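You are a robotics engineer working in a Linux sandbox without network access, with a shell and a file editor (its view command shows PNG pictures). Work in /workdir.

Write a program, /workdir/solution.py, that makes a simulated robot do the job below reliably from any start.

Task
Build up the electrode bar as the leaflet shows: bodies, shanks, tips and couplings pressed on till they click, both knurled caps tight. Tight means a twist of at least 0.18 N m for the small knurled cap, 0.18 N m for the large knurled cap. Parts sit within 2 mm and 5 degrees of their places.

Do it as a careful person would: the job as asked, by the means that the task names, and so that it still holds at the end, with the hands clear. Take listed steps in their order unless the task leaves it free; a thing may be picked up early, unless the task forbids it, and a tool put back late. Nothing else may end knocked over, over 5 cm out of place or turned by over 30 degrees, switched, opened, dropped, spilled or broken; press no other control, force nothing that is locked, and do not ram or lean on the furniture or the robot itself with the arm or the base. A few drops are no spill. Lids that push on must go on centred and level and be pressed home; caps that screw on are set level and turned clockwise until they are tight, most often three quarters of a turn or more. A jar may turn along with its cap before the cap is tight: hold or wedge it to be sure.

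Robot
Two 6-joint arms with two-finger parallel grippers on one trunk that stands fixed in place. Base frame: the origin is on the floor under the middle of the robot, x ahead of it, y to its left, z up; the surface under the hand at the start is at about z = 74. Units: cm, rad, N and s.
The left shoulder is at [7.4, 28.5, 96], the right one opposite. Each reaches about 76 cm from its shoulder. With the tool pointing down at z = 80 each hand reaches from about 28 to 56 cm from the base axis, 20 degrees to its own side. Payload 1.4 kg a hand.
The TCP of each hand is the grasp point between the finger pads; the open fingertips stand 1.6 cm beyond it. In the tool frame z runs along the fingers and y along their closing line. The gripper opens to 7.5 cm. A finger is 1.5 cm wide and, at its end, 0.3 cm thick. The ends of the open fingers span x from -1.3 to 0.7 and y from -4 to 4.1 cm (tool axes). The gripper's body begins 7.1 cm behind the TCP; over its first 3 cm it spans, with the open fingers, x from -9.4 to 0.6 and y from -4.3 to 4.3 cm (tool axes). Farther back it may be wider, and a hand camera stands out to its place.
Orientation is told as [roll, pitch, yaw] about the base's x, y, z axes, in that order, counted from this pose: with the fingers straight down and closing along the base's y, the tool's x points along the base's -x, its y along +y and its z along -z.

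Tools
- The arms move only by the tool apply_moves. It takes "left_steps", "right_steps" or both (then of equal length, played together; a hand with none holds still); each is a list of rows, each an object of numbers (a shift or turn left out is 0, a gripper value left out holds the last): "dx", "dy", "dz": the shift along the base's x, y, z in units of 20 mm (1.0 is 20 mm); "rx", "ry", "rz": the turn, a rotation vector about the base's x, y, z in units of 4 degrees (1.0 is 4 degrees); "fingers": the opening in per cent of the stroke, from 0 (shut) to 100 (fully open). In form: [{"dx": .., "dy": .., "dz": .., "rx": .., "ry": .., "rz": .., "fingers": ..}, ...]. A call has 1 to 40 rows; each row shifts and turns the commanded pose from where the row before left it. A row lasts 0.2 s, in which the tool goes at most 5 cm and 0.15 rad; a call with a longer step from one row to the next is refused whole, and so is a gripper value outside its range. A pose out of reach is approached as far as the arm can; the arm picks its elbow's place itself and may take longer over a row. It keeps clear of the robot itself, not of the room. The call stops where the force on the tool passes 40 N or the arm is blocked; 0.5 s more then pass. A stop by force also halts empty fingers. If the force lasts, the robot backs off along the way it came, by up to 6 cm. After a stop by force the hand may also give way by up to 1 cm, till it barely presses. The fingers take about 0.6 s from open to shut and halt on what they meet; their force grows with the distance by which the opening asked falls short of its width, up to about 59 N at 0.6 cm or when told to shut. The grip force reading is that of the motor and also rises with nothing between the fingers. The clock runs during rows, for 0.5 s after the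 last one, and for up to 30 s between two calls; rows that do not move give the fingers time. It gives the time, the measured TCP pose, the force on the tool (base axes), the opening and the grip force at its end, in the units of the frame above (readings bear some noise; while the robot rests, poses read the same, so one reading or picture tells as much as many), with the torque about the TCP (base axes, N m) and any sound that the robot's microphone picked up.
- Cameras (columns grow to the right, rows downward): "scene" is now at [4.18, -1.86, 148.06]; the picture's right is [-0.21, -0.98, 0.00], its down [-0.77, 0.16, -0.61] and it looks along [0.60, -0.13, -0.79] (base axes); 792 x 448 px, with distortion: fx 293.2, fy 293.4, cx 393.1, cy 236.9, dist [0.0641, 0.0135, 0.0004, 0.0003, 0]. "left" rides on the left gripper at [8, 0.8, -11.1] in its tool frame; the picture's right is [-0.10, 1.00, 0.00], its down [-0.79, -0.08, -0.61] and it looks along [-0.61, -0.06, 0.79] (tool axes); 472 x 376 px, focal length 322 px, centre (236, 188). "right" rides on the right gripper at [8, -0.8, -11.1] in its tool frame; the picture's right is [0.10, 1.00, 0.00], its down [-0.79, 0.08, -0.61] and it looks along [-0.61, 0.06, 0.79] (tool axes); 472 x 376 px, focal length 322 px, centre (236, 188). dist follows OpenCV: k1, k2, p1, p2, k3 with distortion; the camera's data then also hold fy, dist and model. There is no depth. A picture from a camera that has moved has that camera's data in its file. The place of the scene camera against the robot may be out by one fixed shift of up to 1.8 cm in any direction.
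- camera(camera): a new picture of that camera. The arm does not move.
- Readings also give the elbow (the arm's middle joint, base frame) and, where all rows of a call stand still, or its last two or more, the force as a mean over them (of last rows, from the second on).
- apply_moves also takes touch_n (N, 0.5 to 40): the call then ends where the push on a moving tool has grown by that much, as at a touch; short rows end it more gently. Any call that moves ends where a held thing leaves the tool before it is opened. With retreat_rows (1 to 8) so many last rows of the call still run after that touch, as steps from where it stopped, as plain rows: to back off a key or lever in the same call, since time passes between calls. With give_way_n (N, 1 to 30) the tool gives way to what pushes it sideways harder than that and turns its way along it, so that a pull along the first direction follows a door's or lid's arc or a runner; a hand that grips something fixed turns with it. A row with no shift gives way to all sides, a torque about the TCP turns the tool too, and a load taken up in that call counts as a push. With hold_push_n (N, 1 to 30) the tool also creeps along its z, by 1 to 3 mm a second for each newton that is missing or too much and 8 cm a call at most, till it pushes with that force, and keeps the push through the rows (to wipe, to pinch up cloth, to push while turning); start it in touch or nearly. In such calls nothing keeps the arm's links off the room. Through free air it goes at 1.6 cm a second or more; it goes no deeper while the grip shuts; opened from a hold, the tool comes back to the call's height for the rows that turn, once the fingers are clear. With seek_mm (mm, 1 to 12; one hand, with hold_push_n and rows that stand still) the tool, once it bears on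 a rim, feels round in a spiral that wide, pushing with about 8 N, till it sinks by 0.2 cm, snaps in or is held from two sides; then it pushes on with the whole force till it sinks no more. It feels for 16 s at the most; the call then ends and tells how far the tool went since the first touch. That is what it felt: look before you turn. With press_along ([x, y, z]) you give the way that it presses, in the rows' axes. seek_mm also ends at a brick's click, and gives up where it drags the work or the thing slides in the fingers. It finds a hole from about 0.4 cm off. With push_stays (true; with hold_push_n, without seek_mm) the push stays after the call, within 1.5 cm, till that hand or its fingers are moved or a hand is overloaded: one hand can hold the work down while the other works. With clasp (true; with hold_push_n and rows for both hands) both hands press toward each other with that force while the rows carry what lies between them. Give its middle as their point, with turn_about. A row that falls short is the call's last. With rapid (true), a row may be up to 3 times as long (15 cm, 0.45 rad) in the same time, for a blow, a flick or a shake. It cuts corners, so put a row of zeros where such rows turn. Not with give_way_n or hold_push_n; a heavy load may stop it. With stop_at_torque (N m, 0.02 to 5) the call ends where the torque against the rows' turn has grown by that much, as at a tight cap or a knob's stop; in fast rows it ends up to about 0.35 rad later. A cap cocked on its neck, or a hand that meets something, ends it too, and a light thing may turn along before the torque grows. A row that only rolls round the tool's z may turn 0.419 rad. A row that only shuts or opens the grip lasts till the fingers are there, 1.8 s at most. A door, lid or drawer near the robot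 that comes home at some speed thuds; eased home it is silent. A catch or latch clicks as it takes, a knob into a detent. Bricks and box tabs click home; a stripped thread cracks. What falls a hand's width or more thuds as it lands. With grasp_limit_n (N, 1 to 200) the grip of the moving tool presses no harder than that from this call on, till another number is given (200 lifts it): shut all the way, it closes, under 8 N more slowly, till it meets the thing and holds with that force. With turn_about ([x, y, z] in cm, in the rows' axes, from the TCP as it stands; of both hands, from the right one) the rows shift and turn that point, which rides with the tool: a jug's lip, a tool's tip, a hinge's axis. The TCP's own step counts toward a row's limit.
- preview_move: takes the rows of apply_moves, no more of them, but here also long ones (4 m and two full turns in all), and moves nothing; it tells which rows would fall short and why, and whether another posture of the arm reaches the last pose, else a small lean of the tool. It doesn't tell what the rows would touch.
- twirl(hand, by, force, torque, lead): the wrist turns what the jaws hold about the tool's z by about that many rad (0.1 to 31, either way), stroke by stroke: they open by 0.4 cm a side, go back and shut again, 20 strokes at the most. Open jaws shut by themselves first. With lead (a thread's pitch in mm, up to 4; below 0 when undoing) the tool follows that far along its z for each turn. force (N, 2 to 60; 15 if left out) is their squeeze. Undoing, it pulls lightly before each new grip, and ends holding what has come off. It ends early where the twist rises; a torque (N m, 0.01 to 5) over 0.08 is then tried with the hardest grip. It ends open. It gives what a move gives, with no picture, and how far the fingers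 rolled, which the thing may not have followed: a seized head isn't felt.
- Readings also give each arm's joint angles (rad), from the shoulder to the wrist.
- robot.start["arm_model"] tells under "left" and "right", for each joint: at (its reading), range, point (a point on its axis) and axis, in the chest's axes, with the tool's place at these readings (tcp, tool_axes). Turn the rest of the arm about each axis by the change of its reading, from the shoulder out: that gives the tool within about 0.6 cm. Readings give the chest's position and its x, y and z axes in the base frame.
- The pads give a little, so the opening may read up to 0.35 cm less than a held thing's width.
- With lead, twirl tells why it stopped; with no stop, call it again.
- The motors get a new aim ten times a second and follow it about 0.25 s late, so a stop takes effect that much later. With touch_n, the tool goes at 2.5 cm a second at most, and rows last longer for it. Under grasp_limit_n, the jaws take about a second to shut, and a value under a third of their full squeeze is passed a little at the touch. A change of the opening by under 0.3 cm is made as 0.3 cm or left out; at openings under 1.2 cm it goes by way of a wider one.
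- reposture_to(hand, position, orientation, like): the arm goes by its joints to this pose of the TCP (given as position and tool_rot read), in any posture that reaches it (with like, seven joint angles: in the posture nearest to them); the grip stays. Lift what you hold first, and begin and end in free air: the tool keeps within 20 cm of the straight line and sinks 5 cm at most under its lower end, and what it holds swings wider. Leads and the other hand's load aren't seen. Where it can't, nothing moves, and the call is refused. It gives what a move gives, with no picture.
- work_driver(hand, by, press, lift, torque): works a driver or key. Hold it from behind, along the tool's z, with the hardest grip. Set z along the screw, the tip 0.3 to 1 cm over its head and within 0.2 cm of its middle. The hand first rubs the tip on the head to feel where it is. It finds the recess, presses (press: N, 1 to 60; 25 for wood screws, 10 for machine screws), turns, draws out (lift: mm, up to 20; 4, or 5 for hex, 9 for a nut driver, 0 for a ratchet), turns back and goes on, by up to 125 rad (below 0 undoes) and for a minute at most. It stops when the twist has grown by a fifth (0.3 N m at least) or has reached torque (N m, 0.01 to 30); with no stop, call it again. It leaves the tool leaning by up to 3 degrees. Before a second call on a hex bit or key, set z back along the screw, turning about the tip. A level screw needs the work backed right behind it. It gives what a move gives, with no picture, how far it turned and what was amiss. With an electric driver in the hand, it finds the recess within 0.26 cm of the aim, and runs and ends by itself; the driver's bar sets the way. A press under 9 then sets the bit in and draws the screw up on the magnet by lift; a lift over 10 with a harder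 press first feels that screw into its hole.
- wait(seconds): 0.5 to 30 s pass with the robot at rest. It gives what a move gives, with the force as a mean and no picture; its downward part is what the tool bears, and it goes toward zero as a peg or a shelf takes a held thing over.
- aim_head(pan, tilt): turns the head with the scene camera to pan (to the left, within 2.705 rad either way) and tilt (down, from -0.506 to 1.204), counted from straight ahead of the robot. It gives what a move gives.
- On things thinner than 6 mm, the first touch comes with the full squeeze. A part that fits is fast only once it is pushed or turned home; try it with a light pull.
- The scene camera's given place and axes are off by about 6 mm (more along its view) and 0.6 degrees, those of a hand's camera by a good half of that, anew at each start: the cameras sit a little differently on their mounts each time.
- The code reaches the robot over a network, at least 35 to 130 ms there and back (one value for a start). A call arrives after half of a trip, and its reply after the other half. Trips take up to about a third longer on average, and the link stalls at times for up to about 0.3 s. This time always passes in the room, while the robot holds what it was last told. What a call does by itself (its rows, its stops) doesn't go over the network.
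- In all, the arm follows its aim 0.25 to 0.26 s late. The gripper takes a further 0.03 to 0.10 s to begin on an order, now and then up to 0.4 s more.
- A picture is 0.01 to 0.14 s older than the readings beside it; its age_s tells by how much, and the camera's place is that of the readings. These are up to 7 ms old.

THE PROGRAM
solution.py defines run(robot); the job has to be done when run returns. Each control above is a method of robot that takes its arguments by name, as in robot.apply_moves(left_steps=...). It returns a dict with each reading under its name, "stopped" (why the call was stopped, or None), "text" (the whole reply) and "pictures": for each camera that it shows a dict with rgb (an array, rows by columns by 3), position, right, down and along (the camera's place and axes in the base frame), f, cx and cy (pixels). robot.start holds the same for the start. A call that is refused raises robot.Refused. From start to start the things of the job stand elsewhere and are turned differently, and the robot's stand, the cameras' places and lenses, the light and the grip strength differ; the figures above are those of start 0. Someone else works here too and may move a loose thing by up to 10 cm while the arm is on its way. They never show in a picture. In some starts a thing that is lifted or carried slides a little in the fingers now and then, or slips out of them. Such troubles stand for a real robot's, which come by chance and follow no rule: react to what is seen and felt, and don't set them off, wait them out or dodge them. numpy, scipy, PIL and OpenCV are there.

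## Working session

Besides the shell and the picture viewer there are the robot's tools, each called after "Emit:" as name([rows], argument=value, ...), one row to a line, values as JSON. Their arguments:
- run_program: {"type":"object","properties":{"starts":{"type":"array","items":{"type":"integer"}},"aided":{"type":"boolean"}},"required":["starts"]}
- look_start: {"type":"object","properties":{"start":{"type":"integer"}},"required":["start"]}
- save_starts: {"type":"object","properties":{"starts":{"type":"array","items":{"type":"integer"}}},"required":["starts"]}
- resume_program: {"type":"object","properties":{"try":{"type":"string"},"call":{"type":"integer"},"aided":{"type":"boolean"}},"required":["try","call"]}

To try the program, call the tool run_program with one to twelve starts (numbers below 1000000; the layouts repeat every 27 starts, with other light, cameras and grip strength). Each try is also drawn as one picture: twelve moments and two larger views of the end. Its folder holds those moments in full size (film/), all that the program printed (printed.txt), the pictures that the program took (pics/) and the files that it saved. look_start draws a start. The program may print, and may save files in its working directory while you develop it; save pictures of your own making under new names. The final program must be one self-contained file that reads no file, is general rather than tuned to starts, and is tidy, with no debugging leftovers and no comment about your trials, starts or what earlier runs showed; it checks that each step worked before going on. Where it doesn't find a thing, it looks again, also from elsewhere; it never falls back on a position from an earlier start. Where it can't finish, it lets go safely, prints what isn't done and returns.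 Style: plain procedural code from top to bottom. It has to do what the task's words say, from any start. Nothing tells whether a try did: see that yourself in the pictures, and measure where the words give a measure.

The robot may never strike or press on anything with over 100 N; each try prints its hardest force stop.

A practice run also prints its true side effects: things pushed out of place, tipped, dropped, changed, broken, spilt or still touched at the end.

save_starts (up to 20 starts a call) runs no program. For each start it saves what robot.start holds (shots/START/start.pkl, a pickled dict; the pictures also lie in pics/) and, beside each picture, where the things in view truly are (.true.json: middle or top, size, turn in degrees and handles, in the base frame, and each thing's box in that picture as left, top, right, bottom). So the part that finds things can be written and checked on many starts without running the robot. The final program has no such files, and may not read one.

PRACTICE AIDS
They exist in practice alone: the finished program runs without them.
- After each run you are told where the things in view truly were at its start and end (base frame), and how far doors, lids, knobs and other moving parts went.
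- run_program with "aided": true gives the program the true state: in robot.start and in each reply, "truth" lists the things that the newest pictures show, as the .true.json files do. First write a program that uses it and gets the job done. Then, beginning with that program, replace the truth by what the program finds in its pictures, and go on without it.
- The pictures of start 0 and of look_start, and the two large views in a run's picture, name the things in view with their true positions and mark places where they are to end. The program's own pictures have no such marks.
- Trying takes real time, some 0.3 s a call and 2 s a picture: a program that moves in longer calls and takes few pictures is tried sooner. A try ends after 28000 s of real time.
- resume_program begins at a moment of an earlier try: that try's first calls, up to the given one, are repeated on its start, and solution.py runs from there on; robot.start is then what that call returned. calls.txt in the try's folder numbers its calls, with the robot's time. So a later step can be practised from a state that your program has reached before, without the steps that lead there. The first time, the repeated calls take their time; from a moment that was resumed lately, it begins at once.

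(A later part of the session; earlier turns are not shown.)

```bash
cd /workdir && cat src/p2_cam.py src/p3_things.py
```

```text
# ---------------------------------------------------------------------------------------------- pictures

FINGER_OUTLINE = np.array([[-4.54, 0.175, -3.04], [-0.757, -0.02, 1.31], [0.45, 0.013, 1.665], [0.545, 0.265, 1.63],
                           [0.62, 0.754, -1.208], [0.64, 1.733, -3.606]])


def nominal_mount(hand):
    """The pose of a hand's camera in its tool frame, by design."""
    s = SIDE[hand]
    axes = [[-0.0975 * s, 0.9952, 0], [-0.7872, -0.077 * s, -0.6118], [-0.6089, -0.0596 * s, 0.791]]
    return np.array([8.04, 0.79 * s, -11.03]), nearest_rotation(np.array(axes).T)


def make_view(name, picture):
    """A picture with its camera's pose and the state of the hands."""
    axes = nearest_rotation(np.array([picture['right'], picture['down'], picture['along']], float).T)
    view = dict(name=name, pos=np.array(picture['position'], float), rot=axes, f=picture['f'],
                centre=np.array([picture['cx'], picture['cy']]) - 0.5, dist=picture.get('dist'),
                image=cv2.GaussianBlur(picture['rgb'].astype(np.float32), (0, 0), 0.6),
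                hands={hand: (arm['q'] + arm['slack'], arm['gap']) for hand, arm in ARM.items()})
    place_view(view)
    return view


def place_view(view):
    """Sets the hands' and the camera's poses by the present calibration."""
    view['tools'] = {hand: true_chain(hand, q)[:2] for hand, (q, _) in view['hands'].items()}
    if view['name'] in ARM:
        pos, rot = view['tools'][view['name']]
        mount_pos, mount_rot = ARM[view['name']]['mount']
        view['pos'], view['rot'] = pos + rot @ mount_pos, rot @ mount_rot
    elif 'head' in WORLD:
        view['pos'], view['rot'] = compose(WORLD['bar'], *WORLD['head'])


def photograph(name):
    return make_view(name, note(WORLD['robot'].camera(camera=name))['pictures'][name])


def project(view, points):
    local = (points - view['pos']) @ view['rot']
    flat = local[..., :2] / np.maximum(local[..., 2:], 0.5)
    if view['dist'] is not None:
        r2 = np.minimum((flat ** 2).sum(-1, keepdims=True), 4)
        flat = flat * (1 + view['dist'][0] * r2 + view['dist'][1] * r2 ** 2)
    return flat * view['f'] + view['centre']


def at_height(view, pixels, height):
    """The points at this height that the pixels show."""
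    bent = flat = (np.asarray(pixels, float) - view['centre']) / view['f']
    for _ in range(0 if view['dist'] is None else 6):
        r2 = (flat ** 2).sum(-1, keepdims=True)
        flat = bent / (1 + view['dist'][0] * r2 + view['dist'][1] * r2 ** 2)
    rays = np.concatenate([flat, np.ones(flat.shape[:-1] + (1,))], -1) @ view['rot'].T
    return view['pos'] + rays * ((height - view['pos'][2]) / np.minimum(rays[..., 2:], -0.02))


def sample(image, pixels):
    grid = pixels.reshape(len(pixels), -1, 2).astype(np.float32)
    values = cv2.remap(image, grid[..., 0], grid[..., 1], cv2.INTER_LINEAR, borderMode=cv2.BORDER_REPLICATE)
    return values.reshape(pixels.shape[:-1] + image.shape[2:])


def unmasked(mask, pixels):
    """Which pixels lie in the picture and off the mask."""
    inside = ((pixels > 2) & (pixels < np.array(mask.shape[::-1]) - 3)).all(-1)
    index = np.rint(pixels * inside[..., None]).astype(int)
    return inside & (mask[index[..., 1], index[..., 0]] == 0)


def paint(mask, view, pieces, value=1):
    """Fills the outlines of convex pieces, each given by its corners."""
    for piece in pieces:
        piece = piece[(piece - view['pos']) @ view['rot'][:, 2] > 1]
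        if len(piece) > 2:
            corners = np.rint(np.clip(project(view, piece), -3000, 3000) * 8).astype(np.int32)
            cv2.fillConvexPoly(mask, cv2.convexHull(corners), value, shift=3)
    return mask


def grown(mask, pixels):
    return cv2.dilate(mask, cv2.getStructuringElement(cv2.MORPH_ELLIPSE, (2 * pixels + 1,) * 2))


def framed(mask):
    """The mask with a border, in which things are cut off."""
    return np.pad(mask[14:-14, 14:-14], 14, constant_values=1)


def box_corners(low, high):
    return np.array([[x, y, z] for x in (low[0], high[0]) for y in (low[1], high[1]) for z in (low[2], high[2])], float)


def hand_pieces(gap, with_camera):
    """The gripper as convex pieces in its tool frame."""
    tip = np.array([[0.45, 0, 1.6], [-0.65, 0, 1.6], [0.45, 0.3, 1.6], [-0.65, 0.3, 1.6]])
    knee = np.array([[0.62, 0, -1.2], [-3.1, 0, -1.2], [0.62, 0.76, -1.2], [-3.1, 0.76, -1.2]])
    root = np.array([[0.7, 0, -5.8], [-7.4, 0, -5.8], [0.7, 2.7, -5.8], [-7.4, 2.7, -5.8]])
    foot = box_corners((-9.4, 0, -9), (0.3, 2.7, -7.2))
    pieces = [(np.vstack(pair) + [0, gap / 2, 0]) * [1, s, 1]
              for pair in ((tip, knee), (knee, root), (root, foot)) for s in (1, -1)]
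    pieces += [box_corners((-9.4, -5.2, -11), (0.3, 5.2, -7.2)), box_corners((-9.4, -3.3, -9), (0.9, 3.3, -6.5))]
    if with_camera:
        pieces += [box_corners((-7.6, -3.2, -27), (-1.1, 3.2, -11)), box_corners((-1, -1, -12), (8, 1, -10)),
                   box_corners((6, -2.8, -14.5), (11, 2.8, -9.5))]
    return pieces


def arm_mask(view, margin=2):
    """The pixels that show the robot."""
    mask = np.zeros(view['image'].shape[:2], np.uint8)
    for hand, (q, gap) in view['hands'].items():
        pos, rot = view['tools'][hand]
        paint(mask, view, [pos + piece @ rot.T for piece in hand_pieces(gap, hand != view['name'])])
        if hand != view['name']:
            joints = true_chain(hand, q)[2]
            cube = box_corners((-4.5,) * 3, (4.5,) * 3)
            paint(mask, view, [np.vstack([a + cube, b + cube]) for a, b in zip(joints[1:4], joints[2:5])])
    return grown(mask, margin)


def edge_normals(view, points, along, outward):
    """Where edge points lie in the picture, and their outward normals there."""
    pixels = project(view, points)
    normals = unit((project(view, points + 0.01 * along) - pixels)[:, ::-1] * [1, -1])
    return pixels, normals * np.sign(((project(view, points + 0.01 * outward) - pixels) * normals).sum(1))[:, None]


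def find_edges(image, pixels, normals, reach, polarity):
    """How far along each normal the best edge lies, and its strength. The colour must change by the polarity."""
    offsets = np.arange(-reach - 1, reach + 1.01, 0.5)
    line = pixels[:, None] + offsets[:, None] * normals[:, None]
    aside = (normals[:, ::-1] * [1, -1])[:, None]
    profile = (sample(image, line) + sample(image, line + aside) + sample(image, line - aside)) / 3
    change, offsets = profile[:, 2:] - profile[:, :-2], offsets[1:-1]
    size = np.linalg.norm(change, axis=2) * ((change * polarity[:, None]).sum(2) >= 0)
    peaks = np.zeros_like(size)
    peaks[:, 1:-1] = size[:, 1:-1] * (size[:, 1:-1] >= size[:, 2:]) * (size[:, 1:-1] > size[:, :-2])
    best = np.argmax(np.minimum(peaks, 25) * np.exp(-(offsets / reach) ** 2), 1).clip(1, len(offsets) - 2)
    a, b, c = (size[np.arange(len(best)), best + i] for i in (-1, 0, 1))
    return offsets[best] + 0.25 * np.clip((a - c) / np.minimum(a - 2 * b + c, -1e-3), -1, 1), peaks[np.arange(len(best)), best]


def edge_slopes(view, points, normals, pivot):
    """How far edge points move along their normals as they are shifted, or turned about the pivot."""
    local = (points - view['pos']) @ view['rot']
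    depth = local[:, 2:]
    slope = np.hstack([normals, -(normals * local[:, :2]).sum(1, keepdims=True) / depth]) * view['f'] / depth @ view['rot'].T
    return np.hstack([slope, np.cross(points - pivot, slope)])


def robust_step(slopes, shifts, strengths, reach, prior, so_far):
    """The change of the unknowns that suits most edges, its information matrix and the share of edges that agree."""
    step = np.zeros(slopes.shape[1])
    trust = np.minimum(strengths / 12, 1) * (strengths > 3)
    for scale in np.maximum(np.array([0.5, 0.3, 0.15, 0.15]) * reach, 0.5):
        weights = 0.2 * trust / (1 + ((shifts - slopes @ step) / scale) ** 2) ** 2 / scale ** 2
        information = slopes.T @ (slopes * weights[:, None])
        step = np.linalg.solve(information + prior, slopes.T @ (weights * shifts) - prior @ so_far)
    return step, information, np.mean((np.abs(shifts - slopes @ step) < 0.9) & (strengths > 3))


def spread(*sigmas):
    return np.diag(1 / np.array(sigmas, float) ** 2)


def fit_mount(hand, views):
    """Finds how the camera sits on the hand, from where its pictures show the open fingers."""
    views = [view for view in views if view['hands'][hand][1] > 1]
    counts = (14, 4, 3, 7, 12)
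    line = np.vstack([a + (b - a) * (np.arange(n)[:, None] + 0.5) / n
                      for a, b, n in zip(FINGER_OUTLINE, FINGER_OUTLINE[1:], counts)])
    along = np.repeat(np.diff(FINGER_OUTLINE, axis=0), counts, axis=0)
    inner = np.arange(len(line)) < sum(counts[:2])
    nominal = nominal_mount(hand)

    def finger_edges(view, mount):
        gap = view['hands'][hand][1]
        seen = ~inner | (gap > 2.5)
        camera = dict(view, pos=mount[0], rot=mount[1])
        for s in (1, -1):
            points = (line[seen] + [0, gap / 2, 0]) * [1, s, 1]
            pixels = project(camera, points)
            ahead = project(camera, points + 0.01 * along[seen] * [1, s, 1]) - pixels
            yield camera, points, pixels, unit(ahead[:, ::-1] * [s, -s])

    shifts = np.stack(np.meshgrid(*[np.arange(-0.9, 0.91, 0.1)] * 3), -1).reshape(-1, 3)
    score = -8 * (shifts ** 2).sum(1)
    for view in views:
        bright = np.log(view['image'].sum(2) + 20)
        for camera, points, _, normals in finger_edges(view, nominal):
            pixels = project(camera, points - shifts[:, None])
            score += np.clip(sample(bright, pixels + 2 * normals) - sample(bright, pixels - 2 * normals), -0.3, 0.3).sum(1)
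    mount = (nominal[0] + shifts[np.argmax(score)], nominal[1])
    for reach in (4, 3, 2, 2):
        found = [(-edge_slopes(camera, points, normals, mount[0]),
                  *find_edges(view['image'], pixels, normals, reach, np.ones((len(points), 3))))
                 for view in views for camera, points, pixels, normals in finger_edges(view, mount)]
        so_far = np.r_[mount[0] - nominal[0], turn_vector(mount[1] @ nominal[1].T)]
        step, information, _ = robust_step(*map(np.concatenate, zip(*found)), reach, spread(.3, .3, .3, .004, .004, .004), so_far)
        mount = (mount[0] + step[:3], turn(step[3:]) @ mount[1])
    ARM[hand]['mount'] = mount
    ARM[hand]['mount seen'] = (so_far + step, information + spread(.3, .3, .3, .004, .004, .004))


# ---------------------------------------------------------------------------------------------- the bar

BAR_HALF = np.array([2.4, 15.66])
BAR_TOP = 4.2
PLATE_HALF = np.array([4.83, 16.52])
PLATE_TOP = 0.8
HOLES = {'IN': (13.8, 0.5), 'LONG': (9.2, 0.81), 'SMALL': (3.2, 0.81),
         'LARGE': (-3.2, 0.81), 'SHORT': (-9.2, 0.81), 'OUT': (-13.8, 0.5)}


def bar_edge_table():
    """Points on the bar's edges, each with its direction, outward side, face and colour change."""
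    rows = []

    def add(a, b, outward, face, polarity):
        a, b = np.array(a, float), np.array(b, float)
        count = max(2, round(np.linalg.norm(b - a) / 0.5))
        rows.extend((a + (b - a) * (i + 0.5) / count, unit(b - a), outward, face, polarity) for i in range(count))

    for half, z, on_top, polarity in ((BAR_HALF, BAR_TOP, True, (-1, 0, 0)), (BAR_HALF, PLATE_TOP, False, (-1, 0.5, 0.5)),
                                      (PLATE_HALF, PLATE_TOP, True, (0, 0, 0))):
        x, y = half
        for s in (1, -1):
            add((s * x, -y, z), (s * x, y, z), (s, 0, 0), UP if on_top else (s, 0, 0), polarity)
            add((-x, s * y, z), (x, s * y, z), (0, s, 0), UP if on_top else (0, s, 0), polarity)
    for y, radius in HOLES.values():
        for angle in np.arange(16) * np.pi / 8:
            out = np.array([np.cos(angle), np.sin(angle), 0])
            rows.append(([0, y, BAR_TOP] + radius * out, np.cross(UP, out), out, UP, (0, 0, 0)))
        for s in (1, -1) if radius > 0.6 else ():
            x, z = -BAR_HALF[0], 3.24 + 0.69 * s
            add((x, y - 1.83, z), (x, y + 1.83, z), (0, 0, s), (-1, 0, 0), (0, -1, -1))
            add((x, y + 1.83 * s, 2.55), (x, y + 1.83 * s, 3.93), (0, s, 0), (-1, 0, 0), (0, -1, -1))
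    return np.array([[np.array(v, float) for v in row] for row in rows]).transpose(1, 0, 2)


BAR_EDGES = bar_edge_table()


def hidden_by_box(points, eye, low, high):
    rays = np.where(np.abs(eye - points) < 1e-9, 1e-9, eye - points)
    a, b = (low - points) / rays, (high - points) / rays
    enter, leave = np.minimum(a, b).max(-1), np.maximum(a, b).min(-1)
    return (leave > enter) & (leave > 0) & (enter < 1)


def copper_evidence(view):
    """For each pixel, from -1 to 1: is it redder than the bench and the robot?"""
    log = np.log(view['image'] + 8)
    return np.clip((log[..., 0] - log[..., 1] - 0.15) * 6, -1, 1)


def camera_on_bar(view):
    """The view with its camera's pose in the bar's frame."""
    pos, rot = WORLD['bar']
    return dict(view, pos=rot.T @ (view['pos'] - pos), rot=rot.T @ view['rot'])


def aim_at_bar(camera, mask):
    """Turns an uncalibrated camera till the bar's outline covers the copper in its picture."""
    copper = cv2.resize(copper_evidence(camera) * (mask == 0), None, fx=0.25, fy=0.25, interpolation=cv2.INTER_AREA)
    corners = box_corners((*-BAR_HALF, PLATE_TOP), (*BAR_HALF, BAR_TOP))
    turns = np.stack(np.meshgrid(np.arange(-9, 10), np.arange(-9, 10), np.arange(-8, 9, 2)), -1).reshape(-1, 3)
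    rots = camera['rot'] @ turn(np.radians(turns))
    scores = -0.3 * (turns ** 2).sum(1)
    for i, rot in enumerate(rots):
        outline = cv2.convexHull((4 * (project(dict(camera, rot=rot), corners) - 1.5)).astype(np.int32))
        scores[i] += (copper * cv2.fillConvexPoly(np.zeros(copper.shape, np.uint8), outline, 1, shift=4)).sum()
    camera['rot'] = rots[np.argmax(scores)]


def fit_bar(camera, mask, reaches, prior):
    """Moves a camera, given in the bar's frame, till the bar's edges fit. Gives the agreement and the information."""
    points, along, outward, faces, polarity = BAR_EDGES
    start = camera['pos'], camera['rot']
    for reach in reaches:
        pixels, normals = edge_normals(camera, points, along, outward)
        seen = (unit(camera['pos'] - points) * faces).sum(1) > 0.2
        seen &= ~hidden_by_box(points, camera['pos'], np.r_[0.02 - BAR_HALF, 0], np.r_[BAR_HALF, BAR_TOP] - 0.02)
        seen &= unmasked(mask, pixels) & ((points - camera['pos']) @ camera['rot'][:, 2] > 3)
        if seen.sum() < 30:
            return 0.0, None
        shifts, strengths = find_edges(camera['image'], pixels[seen], normals[seen], reach, polarity[seen])
        so_far = np.r_[camera['pos'] - start[0], turn_vector(camera['rot'] @ start[1].T)]
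        slopes = -edge_slopes(camera, points[seen], normals[seen], camera['pos'])
        step, information, agreement = robust_step(slopes, shifts, strengths, reach, prior, so_far)
        camera['pos'], camera['rot'] = camera['pos'] + step[:3], turn(step[3:]) @ camera['rot']
< truncated lines 296-523 >
....4 * cv2.dilate(thin, np.ones((5, 5))), 0.2)) / 0.15)
        holder = THINGS['black holder']
        on_dark = grown(paint(np.zeros(u.shape, np.uint8), view, bar_pieces() + pieces_of(holder) * (holder['state'] != 'lost')), 3)
        view['colours'] = dict(
            ceramic=np.where(on_dark, thin, np.maximum(thin, dark)),
            beige=np.minimum(np.minimum(neutral, (u - 0.12) / 0.06), np.minimum((narrow - 0.2) / 0.15, (light + 0.6) / 0.25)),
            copper=np.max([tint(-54, -14, 0.36), olive, np.minimum(white, np.minimum((light - 0.4) / 0.1, 0.4))], axis=0),
            yellow=tint(-90, -54, 0.36), red=np.maximum(tint(-18, 12, 0.6), brass), blue=np.maximum(tint(70, 140, 0.22), brass),
            dark=dark, white=white,
            bench=np.minimum((0.14 - u) / 0.05, (0.14 - np.abs(v)) / 0.05))
    return np.clip(view['colours'][colour], -1, 1).astype(np.float32)


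def behind_blocks(points, eye):
    """Which points the bar or a holder hides."""
    boxes = [(WORLD['bar'], np.r_[-BAR_HALF, 0], np.r_[BAR_HALF, BAR_TOP])]
    boxes += [((box['pos'], box['rot']), -box['half'], box['half']) for box in map(THINGS.get, HOLDERS) if box['state'] != 'lost']
    return np.any([hidden_by_box((points - pos) @ rot, (eye - pos) @ rot, low, high) for (pos, rot), low, high in boxes], axis=0)


def clutter(view, thing):
    """The pixels where the thing can't be told from what else is known, and those where parts or blocks may hide it."""
    alike, parts, blocks = arm_mask(view), *np.zeros((2, *view['image'].shape[:2]), np.uint8)
    bar, plate = bar_pieces()
    paint(alike if thing['colour'] == 'copper' else blocks, view, [bar])
    if thing['colour'] == 'dark':
        alike |= paint(np.zeros_like(blocks), view, [plate]) & ~blocks
    for known in THINGS.values():
        if known['name'] != thing['name'] and known['state'] != 'lost':
            same = known['colour'] in (thing['colour'], 'white' if thing['colour'] in ('dark', 'beige') else '') or known['name'] == 'leaflet'
            paint(alike if same else blocks if known['name'] in HOLDERS else parts, view, pieces_of(known))
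    return grown(alike, 2), grown(parts, 1), grown(blocks, 1)


def outline(view, thing):
    """Points along the thing's outline in a picture, their pixels and their outward normals."""
    hulls = []
    for piece in pieces_of(thing):
        corners = piece[cv2.convexHull(project(view, piece).astype(np.float32), returnPoints=False).ravel()]
        pixels = project(view, corners)
        sides = np.roll(pixels, -1, 0) - pixels
        hulls.append((corners, pixels, unit(sides[:, ::-1] * [1, -1]), np.r_[0, np.cumsum(np.linalg.norm(sides, axis=1))]))
    spacing = max(2.0, sum(hull[3][-1] for hull in hulls) / 200)
    found = []
    for corners, _, normals, run in hulls:
        where = np.interp(np.arange(spacing / 2, run[-1], spacing), run, np.arange(len(run)))
        side = where.astype(int)
        points = corners[side] + (where % 1)[:, None] * (np.roll(corners, -1, 0) - corners)[side]
        pixels = project(view, points)
        beyond = pixels + 1.2 * normals[side]
        free = np.all([((beyond[:, None] - hull[1]) * hull[2]).sum(2).max(1) > 0 for hull in hulls], axis=0)
        found.append((points[free], pixels[free], normals[side][free]))
    return [np.concatenate(column) for column in zip(*found)]


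def refine(thing, view, prior, reaches=(0.6, 0.4, 0.25, 0.15, 0.15), mask=None):
    """Moves a copy of the thing till its outline fits. It gets the share of edges that agree, and that was in view."""
    thing, start = dict(thing, fit=0.0, seen=0.0), thing
    if not in_picture(view, middle_of(thing), thing['extent'] / 2):
        return thing
    image = 20 * evidence(view, thing['colour'])[..., None]
    if mask is None:
        alike, parts, blocks = clutter(view, thing)
        mask = alike | parts | blocks * (thing['colour'] not in ('ceramic', 'beige'))
    grain = max(0.08, thing['extent'] / 60)
    for reach in reaches:
        middle = middle_of(thing)
        points, pixels, normals = outline(view, thing)
        seen = unmasked(mask, pixels) & ('half' in thing or ~behind_blocks(points, view['pos']))
        if seen.sum() < 8:
            return dict(start, fit=0.0, seen=0.0)
        scale = max(1.0, grain * view['f'] / np.linalg.norm(middle - view['pos']))
        shifts, strengths = find_edges(image, pixels[seen], normals[seen], round(scale * reach / 0.08), -np.ones((seen.sum(), 1)))
        slopes = edge_slopes(view, points[seen], normals[seen], middle)
        step, information, fit = robust_step(slopes / scale, shifts / scale, strengths, reach / 0.08, prior, change_of(start, thing))
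        thing = dict(changed(thing, step), fit=fit, seen=seen.mean(), information=information)
    return thing


def sharpen(thing, view, prior, start, mask):
    """Fits a thing that is nearly right to the picture's plain edges, which are finer than those of its colour."""
    for reach in (4, 3, 2, 2):
        points, pixels, normals = outline(view, thing)
        seen = unmasked(mask, pixels) & ~behind_blocks(points, view['pos'])
        if seen.sum() < 8:
            return dict(thing, fit=0.0, seen=0.0)
        shifts, strengths = find_edges(view['image'], pixels[seen], normals[seen], reach, np.zeros((seen.sum(), 3)))
        slopes = edge_slopes(view, points[seen], normals[seen], middle_of(thing))
        step, _, fit = robust_step(slopes, shifts, strengths, reach, prior, change_of(start, thing))
        thing = dict(changed(thing, step), fit=fit, seen=seen.mean())
    return thing


def change_of(thing, moved):
    return np.r_[middle_of(moved) - middle_of(thing), turn_vector(moved['rot'] @ thing['rot'].T)]


def changed(thing, step):
    return placed(thing, middle_of(thing) + step[:3], turn(step[3:]) @ thing['rot'], thing['sunk'])


def in_picture(view, point, radius=0.0):
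    depth = (point - view['pos']) @ view['rot'][:, 2]
    return depth > 5 and (np.abs(project(view, point) - view['centre']) < view['centre'] + radius * view['f'] / depth).all()


def resting_prior(thing, height):
    """How freely a thing at rest may differ from its guessed pose, given how well its height is known."""
    tilt = 0.005 if thing['rot'][2, 2] > 0.8 and not thing['sunk'] else height / 4
    return spread(2, 2, height, tilt, tilt, 0.3)


def weighed(view, thing):
    """The evidence for the thing, without what else is known."""
    alike, parts, blocks = clutter(view, thing)
    image = evidence(view, thing['colour'])
    return np.where(parts | blocks, np.maximum(image, 0), image) * (alike == 0)


def in_reach(points, distance):
    return (points[..., 0] > 22) & (np.hypot(points[..., 0] - 6, np.abs(points[..., 1]) - 30) < distance)


def seeds(view, image, thing, height):
    """The places on the bench where patches of the picture could be the thing."""
    patches = cv2.morphologyEx((image > 0.45).astype(np.uint8), cv2.MORPH_CLOSE, np.ones((3, 3), np.uint8))
    count, labels, stats, _ = cv2.connectedComponentsWithStats(patches)
    depth = cv2.blur(patches.astype(np.float32), (2 * int(thing['extent']) + 3,) * 2)
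    for label in np.flatnonzero(stats[:, 4] > 12)[1:]:
        rows, columns = np.nonzero(labels == label)
        weights = depth[rows, columns] ** 4
        place = at_height(view, np.array([columns @ weights, rows @ weights]) / weights.sum(), height)
        area = stats[label, 4] * (np.linalg.norm(place - view['pos']) / view['f']) ** 2
        if 0.03 < area / thing['extent'] ** 2 < 8 and in_reach(place, 90 if 'half' in thing else 74):
            yield place


def best_rest(thing, seed, views, images):
    """The thing in that resting pose near a seed in which it covers most evidence. That area is its merit."""
    cell = max(0.2, thing['extent'] / 30)
    shift, half = 14, int(0.65 * thing['extent'] / cell) + 6
    grid = np.stack(np.meshgrid(*[np.arange(-half - shift, half + shift + 1) * cell] * 2, [0.0]), -1)[:, :, 0] + seed
    maps = []
    for view, image in zip(views, images):
        if in_picture(view, seed):
            pixels = project(view, grid)
            maps.append((view, sample(image, pixels) * unmasked(np.zeros(image.shape), pixels)))
    maps = sorted(maps, key=lambda pair: -np.abs(pair[1][half:-half, half:-half]).sum())[:3]
    best = dict(thing, merit=0.0)
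    for rot, height in thing['rests'] if maps else ():
        usual = (rot[2, 2] > 0.8) != thing['name'].endswith(('body', 'shank', 'coupling')) and 'tube' not in thing['name']
        if not (usual or thing['upset']):
            continue
        guess, score = placed(thing, np.r_[seed[:2], TABLE + height], rot), 0
        for view, flat in maps:
            stencil, down = np.zeros((8 * half + 4,) * 2, np.uint8), view['pos'][2] - seed[2]
            for piece in pieces_of(guess):
                cast = view['pos'] + (piece - view['pos']) * down / np.maximum(view['pos'][2] - piece[:, 2:], 1) - seed
                cv2.fillConvexPoly(stencil, cv2.convexHull(np.rint(32 * (cast[:, :2] / cell + half) + 12).astype(np.int32)), 255, shift=3)
            stencil = cv2.resize(stencil, None, fx=0.25, fy=0.25, interpolation=cv2.INTER_AREA).astype(np.float32) / 255
            cover = cv2.matchTemplate(flat, stencil, cv2.TM_CCORR)
            score = score + (0.9 * cv2.dilate(cover, np.ones((3, 3))) + 0.1 * cover) * cell ** 2 * down / np.linalg.norm(view['pos'] - seed) / len(maps)
        score *= 1 if usual else 0.7
        row, column = np.unravel_index(np.argmax(score), score.shape)
        if score[row, column] > best['merit']:
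            best = dict(guess, merit=score[row, column], pos=guess['pos'] + cell * np.array([column - shift, row - shift, 0]))
    return dict(best, fit=None)


def fuse(thing, views, height):
    """Fits a thing at rest in each picture, and weighs the results."""
    matrix, vector, fits = resting_prior(thing, height), np.zeros(6), [(0.0, 1e-3)]
    for view in views:
        found = refine(thing, view, resting_prior(thing, min(height, 0.15)))
        fits.append((found['fit'], found['seen']))
        if found['fit'] > 0.45 and found['seen'] > 0.3:
            ray = np.r_[middle_of(found) - view['pos'], 0, 0, 0]
            noise = np.diag([(0.006 * np.linalg.norm(ray)) ** 2] * 3 + [0.01 ** 2] * 3) + np.outer(ray, ray) * 0.06 ** 2
            weight = np.linalg.inv(np.linalg.inv(found['information'] + spread(9, 9, 9, 2, 2, 2)) + noise)
            matrix, vector = matrix + weight, vector + weight @ change_of(thing, found)
    fit, seen = np.transpose(fits)
    return dict(changed(thing, np.linalg.solve(matrix, vector)), fit=fit @ seen ** 2 / (seen @ seen), seen=seen.max())


def near_blocks(points):
    """Whether any of these points is over or beside the bar's plate or a holder."""
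    areas = [(WORLD['bar'], PLATE_HALF)] + [((THINGS[name]['pos'], THINGS[name]['rot']), THINGS[name]['half'][:2]) for name in HOLDERS]
    return any((np.abs(((points - pos) @ rot)[..., :2]) < half + 0.8).all(-1).any() for (pos, rot), half in areas)


def settle(thing, views):
    """Refines a thing that was just found. It may lie on a block, and either way round."""
    along = thing['pos'] + np.outer(np.linspace(0, 2, 5), thing['rot'] @ thing['middle'])
    height = 0.5 if 'drums' in thing and not thing['sunk'] and near_blocks(along) else 0.05
    found = dict(fuse(thing, views, height), lead=1.0)
    if len(thing['pieces']) > 1 and abs(thing['rot'][2, 2]) < 0.5:
        back = fuse(placed(found, middle_of(found), found['rot'] @ about(0, np.pi)), views, height)
        found = dict(back if back['fit'] > found['fit'] else found, lead=abs(back['fit'] - found['fit']))
    return found


def in_holder(tubes):
    """The tubes in their holes of the black holder, which may stand either way round."""
    holder = THINGS['black holder']
    for tube, way in product(tubes, (1, -1) if holder['state'] != 'lost' else ()):
        foot = np.r_[holder['pos'][:2] + way * holder['rot'][:2, :2] @ TUBE_HOLES[tube['name']], TABLE + TUBE_FOOT]
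        yield dict(tube, pos=foot, rot=np.eye(3), sunk=HOLDER_TOP - TUBE_FOOT, merit=50.0, fit=None)


def standing(pins, views, images):
    """The pins at the places where most pictures show a thin, dark upright."""
    votes = weights = 0
    for view, image in zip(views, images):
        image = cv2.dilate(image, np.ones((3, 3)))
        for level in np.arange(0.9, 4.2, 0.6):
            places = bench_grid(TABLE + level, 0.3)
            vote = laid_out(view, image, places) * (np.linalg.norm(places - view['pos'], axis=-1) < 50)
            votes, weights = votes + vote, weights + np.abs(vote)
    votes = cv2.blur(votes / (weights + 6), (2, 2)) * in_reach(places, 74)
    ring = cv2.circle(np.zeros((11, 11), np.uint8), (5, 5), 5, 1)
    votes -= 0.7 * cv2.dilate(votes, ring)
    for _ in range(6):
        best = np.unravel_index(np.argmax(votes), votes.shape)
        for pin, foot in product(pins, (0, PLATE_TOP) if near_blocks(places[best]) else (0,)):
            yield dict(pin, pos=np.r_[places[best][:2], TABLE + foot], rot=np.eye(3), sunk=0.0, merit=5 * votes[best], fit=None)
        votes[np.linalg.norm(places - places[best], axis=-1) < 2] = -1


def search(names, views):
    """Looks for lost things in these pictures, the plainest first."""
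    for colour in dict.fromkeys(THINGS[name]['colour'] for name in names):
        guesses = {}
        while lost := [THINGS[name] for name in names if THINGS[name]['state'] == 'lost' and THINGS[name]['colour'] == colour]:
            images = [weighed(view, lost[0]) for view in views]
            height = TABLE + lost[0]['rests'][-1][1]
            for guess in in_holder(lost) if colour == 'beige' else standing(lost, views, images) if colour == 'ceramic' else ():
                guesses.setdefault((guess['name'], *guess['pos']), guess)
            for place in [place for view, image in zip(views, images) for place in seeds(view, image, lost[0], height)]:
                for thing in lost:
                    if all(np.linalg.norm(place - key[1:]) > 1.8 for key in guesses if key[0] == thing['name']):
                        guesses[(thing['name'], *place)] = best_rest(thing, place, views, images)
            while guesses:
                key = max(guesses, key=lambda key: guesses[key]['merit'])
                found = guesses[key]
                if found['merit'] <= 0.2 or found['fit'] is not None:
                    break
                found = settle(found, views)
                guesses[key] = dict(found, merit=found['merit'] * found['fit'] ** 2 * (found['fit'] > 0.5 and found['seen'] > 0.4))
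            if not guesses or found['merit'] <= 0.2:
                break
            THINGS[found['name']].update(found, state='loose', examined=False)
            guesses = {key: guess for key, guess in guesses.items() if key[0] != found['name']
                       and np.linalg.norm(middle_of(guess) - middle_of(found)) > (guess['extent'] + found['extent']) / 2 + 1}
```

```bash
cd /workdir && sed -n 290,390p src/p2_cam.py; sed -n 1,140p src/p3_things.py
```

```text
            return 0.0, None
        shifts, strengths = find_edges(camera['image'], pixels[seen], normals[seen], reach, polarity[seen])
        so_far = np.r_[camera['pos'] - start[0], turn_vector(camera['rot'] @ start[1].T)]
        slopes = -edge_slopes(camera, points[seen], normals[seen], camera['pos'])
        step, information, agreement = robust_step(slopes, shifts, strengths, reach, prior, so_far)
        camera['pos'], camera['rot'] = camera['pos'] + step[:3], turn(step[3:]) @ camera['rot']
    return agreement, information


def bench_grid(height, cell):
    x, y = np.meshgrid(np.arange(22, 90, cell), np.arange(-76, 60, cell), indexing='ij')
    return np.stack([x, y, np.full(x.shape, float(height))], -1)


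def laid_out(view, channel, places):
    """What a channel of the picture holds at these places, or 0 where they are out of view."""
    pixels = project(view, places)
    return sample(channel.astype(np.float32), pixels) * unmasked(np.zeros(channel.shape), pixels)


def best_rectangle(evidence, places, half, yaws):
    """The middle and the yaw of the rectangle that covers most evidence on a map, and the share that it covers."""
    cell = places[1, 0, 0] - places[0, 0, 0]
    reach = int(np.hypot(*half) / cell) + 1
    grid = np.stack(np.meshgrid(*[np.arange(-reach, reach + 1) * cell] * 2, indexing='ij'), -1)
    best = (-np.inf,)
    for yaw in yaws:
        kernel = (np.abs(grid @ about(2, yaw)[:2, :2]) < half).all(-1).astype(np.float32)
        cover = cv2.filter2D(evidence.astype(np.float32), -1, kernel / kernel.sum(), borderType=cv2.BORDER_CONSTANT)
        index = np.unravel_index(np.argmax(cover), cover.shape)
        best = max(best, (cover[index], yaw, tuple(places[index][:2])))
    return np.array(best[2]), best[1], best[0]


def find_bar(view):
    """Looks for the bar in a picture from the head, and measures the camera's pose against it."""
    places, mask = bench_grid(TABLE + BAR_TOP - 1, 0.4), arm_mask(view)
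    copper = laid_out(view, copper_evidence(view) * (mask == 0), places)
    middle, yaw, share = best_rectangle(copper, places, BAR_HALF, np.radians(np.arange(-60, 61, 2)))
    if share > 0.5:
        WORLD['bar'] = (np.r_[middle, TABLE], about(2, yaw))
        camera = camera_on_bar(view)
        fit_bar(camera, mask, (8, 6, 4, 3, 2, 2), spread(1.5, 1.5, 1.5, .01, .01, .01))
        WORLD['head'] = camera['pos'], camera['rot']
    return share > 0.5


def calibrate():
    """Fits the bar's pose and each arm's joint offsets, shift and camera mount to all sightings of the bar."""
    for _ in range(3):
        bar_pos, bar_rot = WORLD['bar']
        matrix, vector = np.zeros((34, 34)), np.zeros(34)

        def add(slopes, weight, error):
            matrix[:] += slopes.T @ weight @ slopes
            vector[:] += slopes.T @ weight @ error

        unknown = np.eye(34)
        if 'floor' in WORLD:
            add(unknown[:4], spread(1e-3, 1e-3, 1e-3, 1e-4), np.zeros(4))
        add(unknown[:4], spread(3, 3, 0.05, 0.1), np.array([0, 0, TABLE - bar_pos[2], 0]))
        for i, (hand, arm) in enumerate(ARM.items()):
            joints, shift, mount = np.split(unknown[4 + 15 * i:19 + 15 * i], (6, 9))
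            nominal, (seen, information) = nominal_mount(hand), arm['mount seen']
            add(joints, spread(0.008, 0.01, 0.014, 0.05, 0.05, 0.05), -arm['offset'])
            add(mount, information, seen - np.r_[arm['mount'][0] - nominal[0], turn_vector(arm['mount'][1] @ nominal[1].T)])
            home = np.array([35, 25 * SIDE[hand], 90.0])
            pos, _, points, axes = true_chain(hand, inverse(hand, home, TOOL_DOWN))
            add(np.cross(axes, pos - points).T @ joints + shift, spread(0.6, 0.6, 0.6), home - pos)
            for q, camera_pos, camera_rot, covariance in arm['sightings']:
                pos, rot, points, axes = true_chain(hand, q)
                eye = pos + rot @ arm['mount'][0]
                measured = bar_pos + bar_rot @ camera_pos
                error = np.r_[measured - eye, turn_vector(bar_rot @ camera_rot @ (rot @ arm['mount'][1]).T)]
                slopes = np.hstack([np.cross(axes, eye - points), axes]).T @ joints + np.kron(np.eye(2), rot) @ mount
                slopes[:3] += shift - unknown[:3]
                slopes[:, 3] = -np.r_[np.cross(UP, measured - bar_pos), UP]
                both = np.kron(np.eye(2), bar_rot)
                weight = np.linalg.inv(both @ covariance @ both.T + np.diag([0.06 ** 2] * 3 + [0.0025 ** 2] * 3))
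                add(slopes, weight / (1 + error @ weight @ error / 20 * arm['calibrated']), error)
        step = np.linalg.solve(matrix, vector)
        WORLD['bar'] = (bar_pos + step[:3], about(2, step[3]) @ bar_rot)
        for arm, change in zip(ARM.values(), step[4:].reshape(2, 15)):
            arm['offset'], arm['shift'] = arm['offset'] + change[:6], arm['shift'] + change[6:9]
            arm['mount'] = (arm['mount'][0] + change[9:12], turn(change[12:]) @ arm['mount'][1])


def sight_bar(view, mask):
    """Measures a hand camera's pose against the bar and keeps the sighting. Gives that camera, or None."""
    arm = ARM[view['name']]
    camera = camera_on_bar(view)
    if arm['calibrated']:
        agreement, information = fit_bar(camera, mask, (8, 5, 3, 2, 2), spread(.5, .5, .5, .02, .02, .02))
    else:
        aim_at_bar(camera, mask)
        agreement, information = fit_bar(camera, mask, (12, 10, 8, 6, 4, 3, 2, 2), spread(1.5, 1.5, 1.5, .1, .1, .1))
    if agreement < (0.55 if 'floor' in WORLD else 0.68):
        return None
    covariance = np.linalg.inv(information + spread(2, 2, 2, .2, .2, .2))
    arm['sightings'].append((view['hands'][view['name']][0], camera['pos'], camera['rot'], covariance))
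    return camera


# ---------------------------------------------------------------------------------------------- things

def turned_shape(colour, *pieces):
    """A turned part. Each piece is a convex run of (height, radius) from the end that goes in first."""
    angles = np.arange(20) * np.pi / 10
    ring = np.stack([np.cos(angles), np.sin(angles), 0 * angles], -1) * 1.008
    radius = max(r for piece in pieces for _, r in piece)
    length = max(z for piece in pieces for z, _ in piece)
    lying = [(about(2, yaw) @ about(1, np.pi / 2), radius) for yaw in np.radians(np.arange(0, 360, 15))]
    return dict(colour=colour, radius=radius, length=length, middle=np.array([0, 0, length / 2]), extent=length,
                pieces=[np.vstack([ring * r + z * UP for z, r in piece]) for piece in pieces],
                drums=np.array([(piece[0][0], piece[-1][0], max(r for _, r in piece)) for piece in pieces]),
                rests=[(np.eye(3), length / 2)] + lying)


def block_shape(colour, size, tilt, yaws):
    half = np.array(size) / 2
    corners = box_corners(-half, half)
    height = -(corners @ about(1, tilt).T)[:, 2].min()
    return dict(colour=colour, half=half, middle=np.zeros(3), extent=max(size), pieces=[corners],
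                rests=[(about(2, yaw) @ about(1, tilt), height) for yaw in np.radians(yaws)])


def drum(low, high, radius):
    return [(low, radius - 0.05), (low + 0.05, radius), (high - 0.05, radius), (high, radius - 0.05)]


def body(r):
    return turned_shape('copper', drum(0, 1.6, 0.78), drum(1.6, 3.58, r), drum(3.58, 4.36, r - 0.35))


def pin(r):
    return turned_shape('ceramic', drum(0, 1.6, r), [(1.6, r + 0.35), (1.82, r + 0.35)], [(1.82, r), (3.5, r), (4.17, 0.35 * r)])


def cap(r):
    return turned_shape('copper', [(0, r), (2.55, r), (2.8, r - 0.2)])


def shank(length):
    return turned_shape('copper', drum(0, 1.6, 0.78), drum(1.6, length - 1.05, 1.07), drum(length - 1.05, length, 0.7))


def coupling(colour):
    sleeve = [(1.35, 0.9), (1.43, 0.98), (3.4, 0.98), (3.55, 0.83)]
    return turned_shape(colour, drum(0, 1.35, 0.5), sleeve, drum(3.55, 3.98, 0.51), [(3.98, 0.5), (4.03, 0.55), (4.64, 0.55), (4.74, 0.45)])


TIP = turned_shape('copper', [(0, 0.97), (1.6, 0.97), (1.85, 0.9), (2.14, 0.57), (2.28, 0.2)])
SHAPES = {'leaflet': block_shape('white', (0.3, 42.4, 30), 0.52, np.arange(-30, 31, 3)),
          'white holder': block_shape('white', (11.2, 12, 2.6), 0, np.arange(0, 180, 6)),
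          'black holder': block_shape('dark', (10.4, 17, 2.8), 0, np.arange(0, 180, 6)),
          'small body': body(1.28), 'large body': body(1.67),
          'small bush': turned_shape('yellow', drum(0, 2.8, 0.68)), 'large bush': turned_shape('yellow', drum(0, 2.8, 0.88)),
          'small pin': pin(0.28), 'large pin': pin(0.47), 'small cap': cap(1.27), 'large cap': cap(1.67),
          'long tube': turned_shape('beige', drum(0, 7.8, 0.35)), 'short tube': turned_shape('beige', drum(0, 5.8, 0.35)),
          'long shank': shank(7.56), 'short shank': shank(5.56), 'first tip': TIP, 'second tip': TIP,
          'blue coupling': coupling('blue'), 'red coupling': coupling('red')}
HOLDERS = ('white holder', 'black holder')
FURNITURE = ('leaflet', *HOLDERS)
TUBE_HOLES = {'long tube': (-2.8, -6.0), 'short tube': (-2.8, 0.0)}
TUBE_FOOT, HOLDER_TOP = 0.6, 2.8

# The leaflet's order. For each part: its hole, the height of its foot on the bar, how far above
# that it meets what it goes into or over, and how it is fastened.
STEPS = {'small body': ('SMALL', 2.6, (1.6,), 'press'), 'large body': ('LARGE', 2.6, (1.6,), 'press'),
         'small bush': ('SMALL', 5.2, (1.8,), None), 'large bush': ('LARGE', 5.2, (1.8,), None),
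         'small pin': ('SMALL', 6.4, (1.6,), None), 'large pin': ('LARGE', 6.4, (1.6,), None),
         'small cap': ('SMALL', 6.7, (3.9,), 'screw'), 'large cap': ('LARGE', 6.7, (3.9,), 'screw'),
         'long tube': ('LONG', 1.3, (2.9, 1.3), None), 'short tube': ('SHORT', 1.3, (2.9, 1.3), None),
         'long shank': ('LONG', 2.6, (6.5, 1.6), 'press'), 'short shank': ('SHORT', 2.6, (4.5, 1.6), 'press'),
         'first tip': ('LONG', 9.2, (0.98,), 'press'), 'second tip': ('SHORT', 7.2, (0.98,), 'press'),
         'blue coupling': ('IN', 2.85, (1.35,), 'press'), 'red coupling': ('OUT', 2.85, (1.35,), 'press')}

THINGS = {}     # for each thing: its shape, its pose and its state (lost, loose, held, set, stuck or mounted)


def middle_of(thing):
    return thing['pos'] + thing['rot'] @ thing['middle']


def placed(thing, middle, rot, sunk=0.0):
    """A copy of the thing at another pose. So much of its lower end is sunk out of sight."""
    return dict(thing, pos=middle - rot @ thing['middle'], rot=rot, sunk=sunk)


def pieces_of(thing):
    floor = [-np.inf, -np.inf, thing['sunk'] or -np.inf]
    return [thing['pos'] + np.maximum(piece, floor) @ thing['rot'].T for piece in thing['pieces']]


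def weight_of(thing):
    low, high, radius = thing['drums'].T
    return np.pi * radius ** 2 @ (high - low) * (0.065 if thing['colour'] == 'copper' else 0.02)


def seat_of(name, bar=None):
    """A copy of the part at its place on the bar."""
    hole, height, entries, _ = STEPS[name]
    pos, rot = compose(bar or WORLD['bar'], np.array([0, HOLES[hole][0], height]), np.eye(3))
    sunk = entries[0] if name.endswith(('bush', 'pin')) else max(BAR_TOP - height, 0.0)
    return dict(THINGS[name], pos=pos, rot=rot, sunk=sunk, entries=entries)


def bar_pieces():
    pos, rot = WORLD['bar']
    return [pos + box_corners((*-half, 0), (*half, top)) @ rot.T for half, top in ((BAR_HALF, BAR_TOP), (PLATE_HALF, PLATE_TOP))]


def evidence(view, colour):
    """For each pixel, from -1 to 1: has it this colour? Colours are judged against the bench's."""
    if 'colours' not in view:
        log = np.log(view['image'] + 10)
        tones = np.stack([log[..., 0] - log[..., 1], log[..., 2] - log[..., 1], log[..., 1]], -1)
        grey = np.median(tones[arm_mask(view) > 0], axis=0)
        bench = (tones[..., 0] < grey[0] - 0.14) & (np.abs(tones[..., 1] - grey[1]) < 0.16) & (tones[..., 2] > 4.1)
        u, v, light = np.moveaxis(tones - (np.median(tones[bench], axis=0) if bench.sum() > 2000 else [-0.24, 0, 4.85]), -1, 0)
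        size, hue = np.hypot(u, v), np.degrees(np.arctan2(v, u))

        def tint(low, high, least):
            return np.minimum(np.minimum(hue - low, high - hue) / 5, (size - least) / 0.12)

        neutral = (0.2 - np.hypot(np.maximum(u - 0.25, 0), v)) / 0.08
        olive = np.minimum(tint(-66, -30, 0.18), (0.7 - size) / 0.1)
        brass = np.minimum(tint(-75, -25, 0.33), 0.4)
        white = np.minimum(neutral, np.minimum((u - 0.12) / 0.06, (light + 0.2) / 0.25))
        pale = np.where(np.minimum(neutral, u - 0.12) > 0, light, -1.0).astype(np.float32)
        narrow = pale - cv2.morphologyEx(pale, cv2.MORPH_OPEN, np.ones((29, 29), np.uint8))
        dark = np.minimum(neutral, np.minimum((2.5 * u - light - 0.65) / 0.2, (-0.12 - light) / 0.12))
        thin = cv2.morphologyEx(light.astype(np.float32), cv2.MORPH_BLACKHAT, cv2.getStructuringElement(cv2.MORPH_ELLIPSE, (17, 17)))
        thin = np.minimum(neutral + 0.5, (thin - np.maximum(0.4 * cv2.dilate(thin, np.ones((5, 5))), 0.2)) / 0.15)
        holder = THINGS['black holder']
        on_dark = grown(paint(np.zeros(u.shape, np.uint8), view, bar_pieces() + pieces_of(holder) * (holder['state'] != 'lost')), 3)
        view['colours'] = dict(
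            ceramic=np.where(on_dark, thin, np.maximum(thin, dark)),
            beige=np.minimum(np.minimum(neutral, (u - 0.12) / 0.06), np.minimum((narrow - 0.2) / 0.15, (light + 0.6) / 0.25)),
            copper=np.max([tint(-54, -14, 0.36), olive, np.minimum(white, np.minimum((light - 0.4) / 0.1, 0.4))], axis=0),
            yellow=tint(-90, -54, 0.36), red=np.maximum(tint(-18, 12, 0.6), brass), blue=np.maximum(tint(70, 140, 0.22), brass),
```

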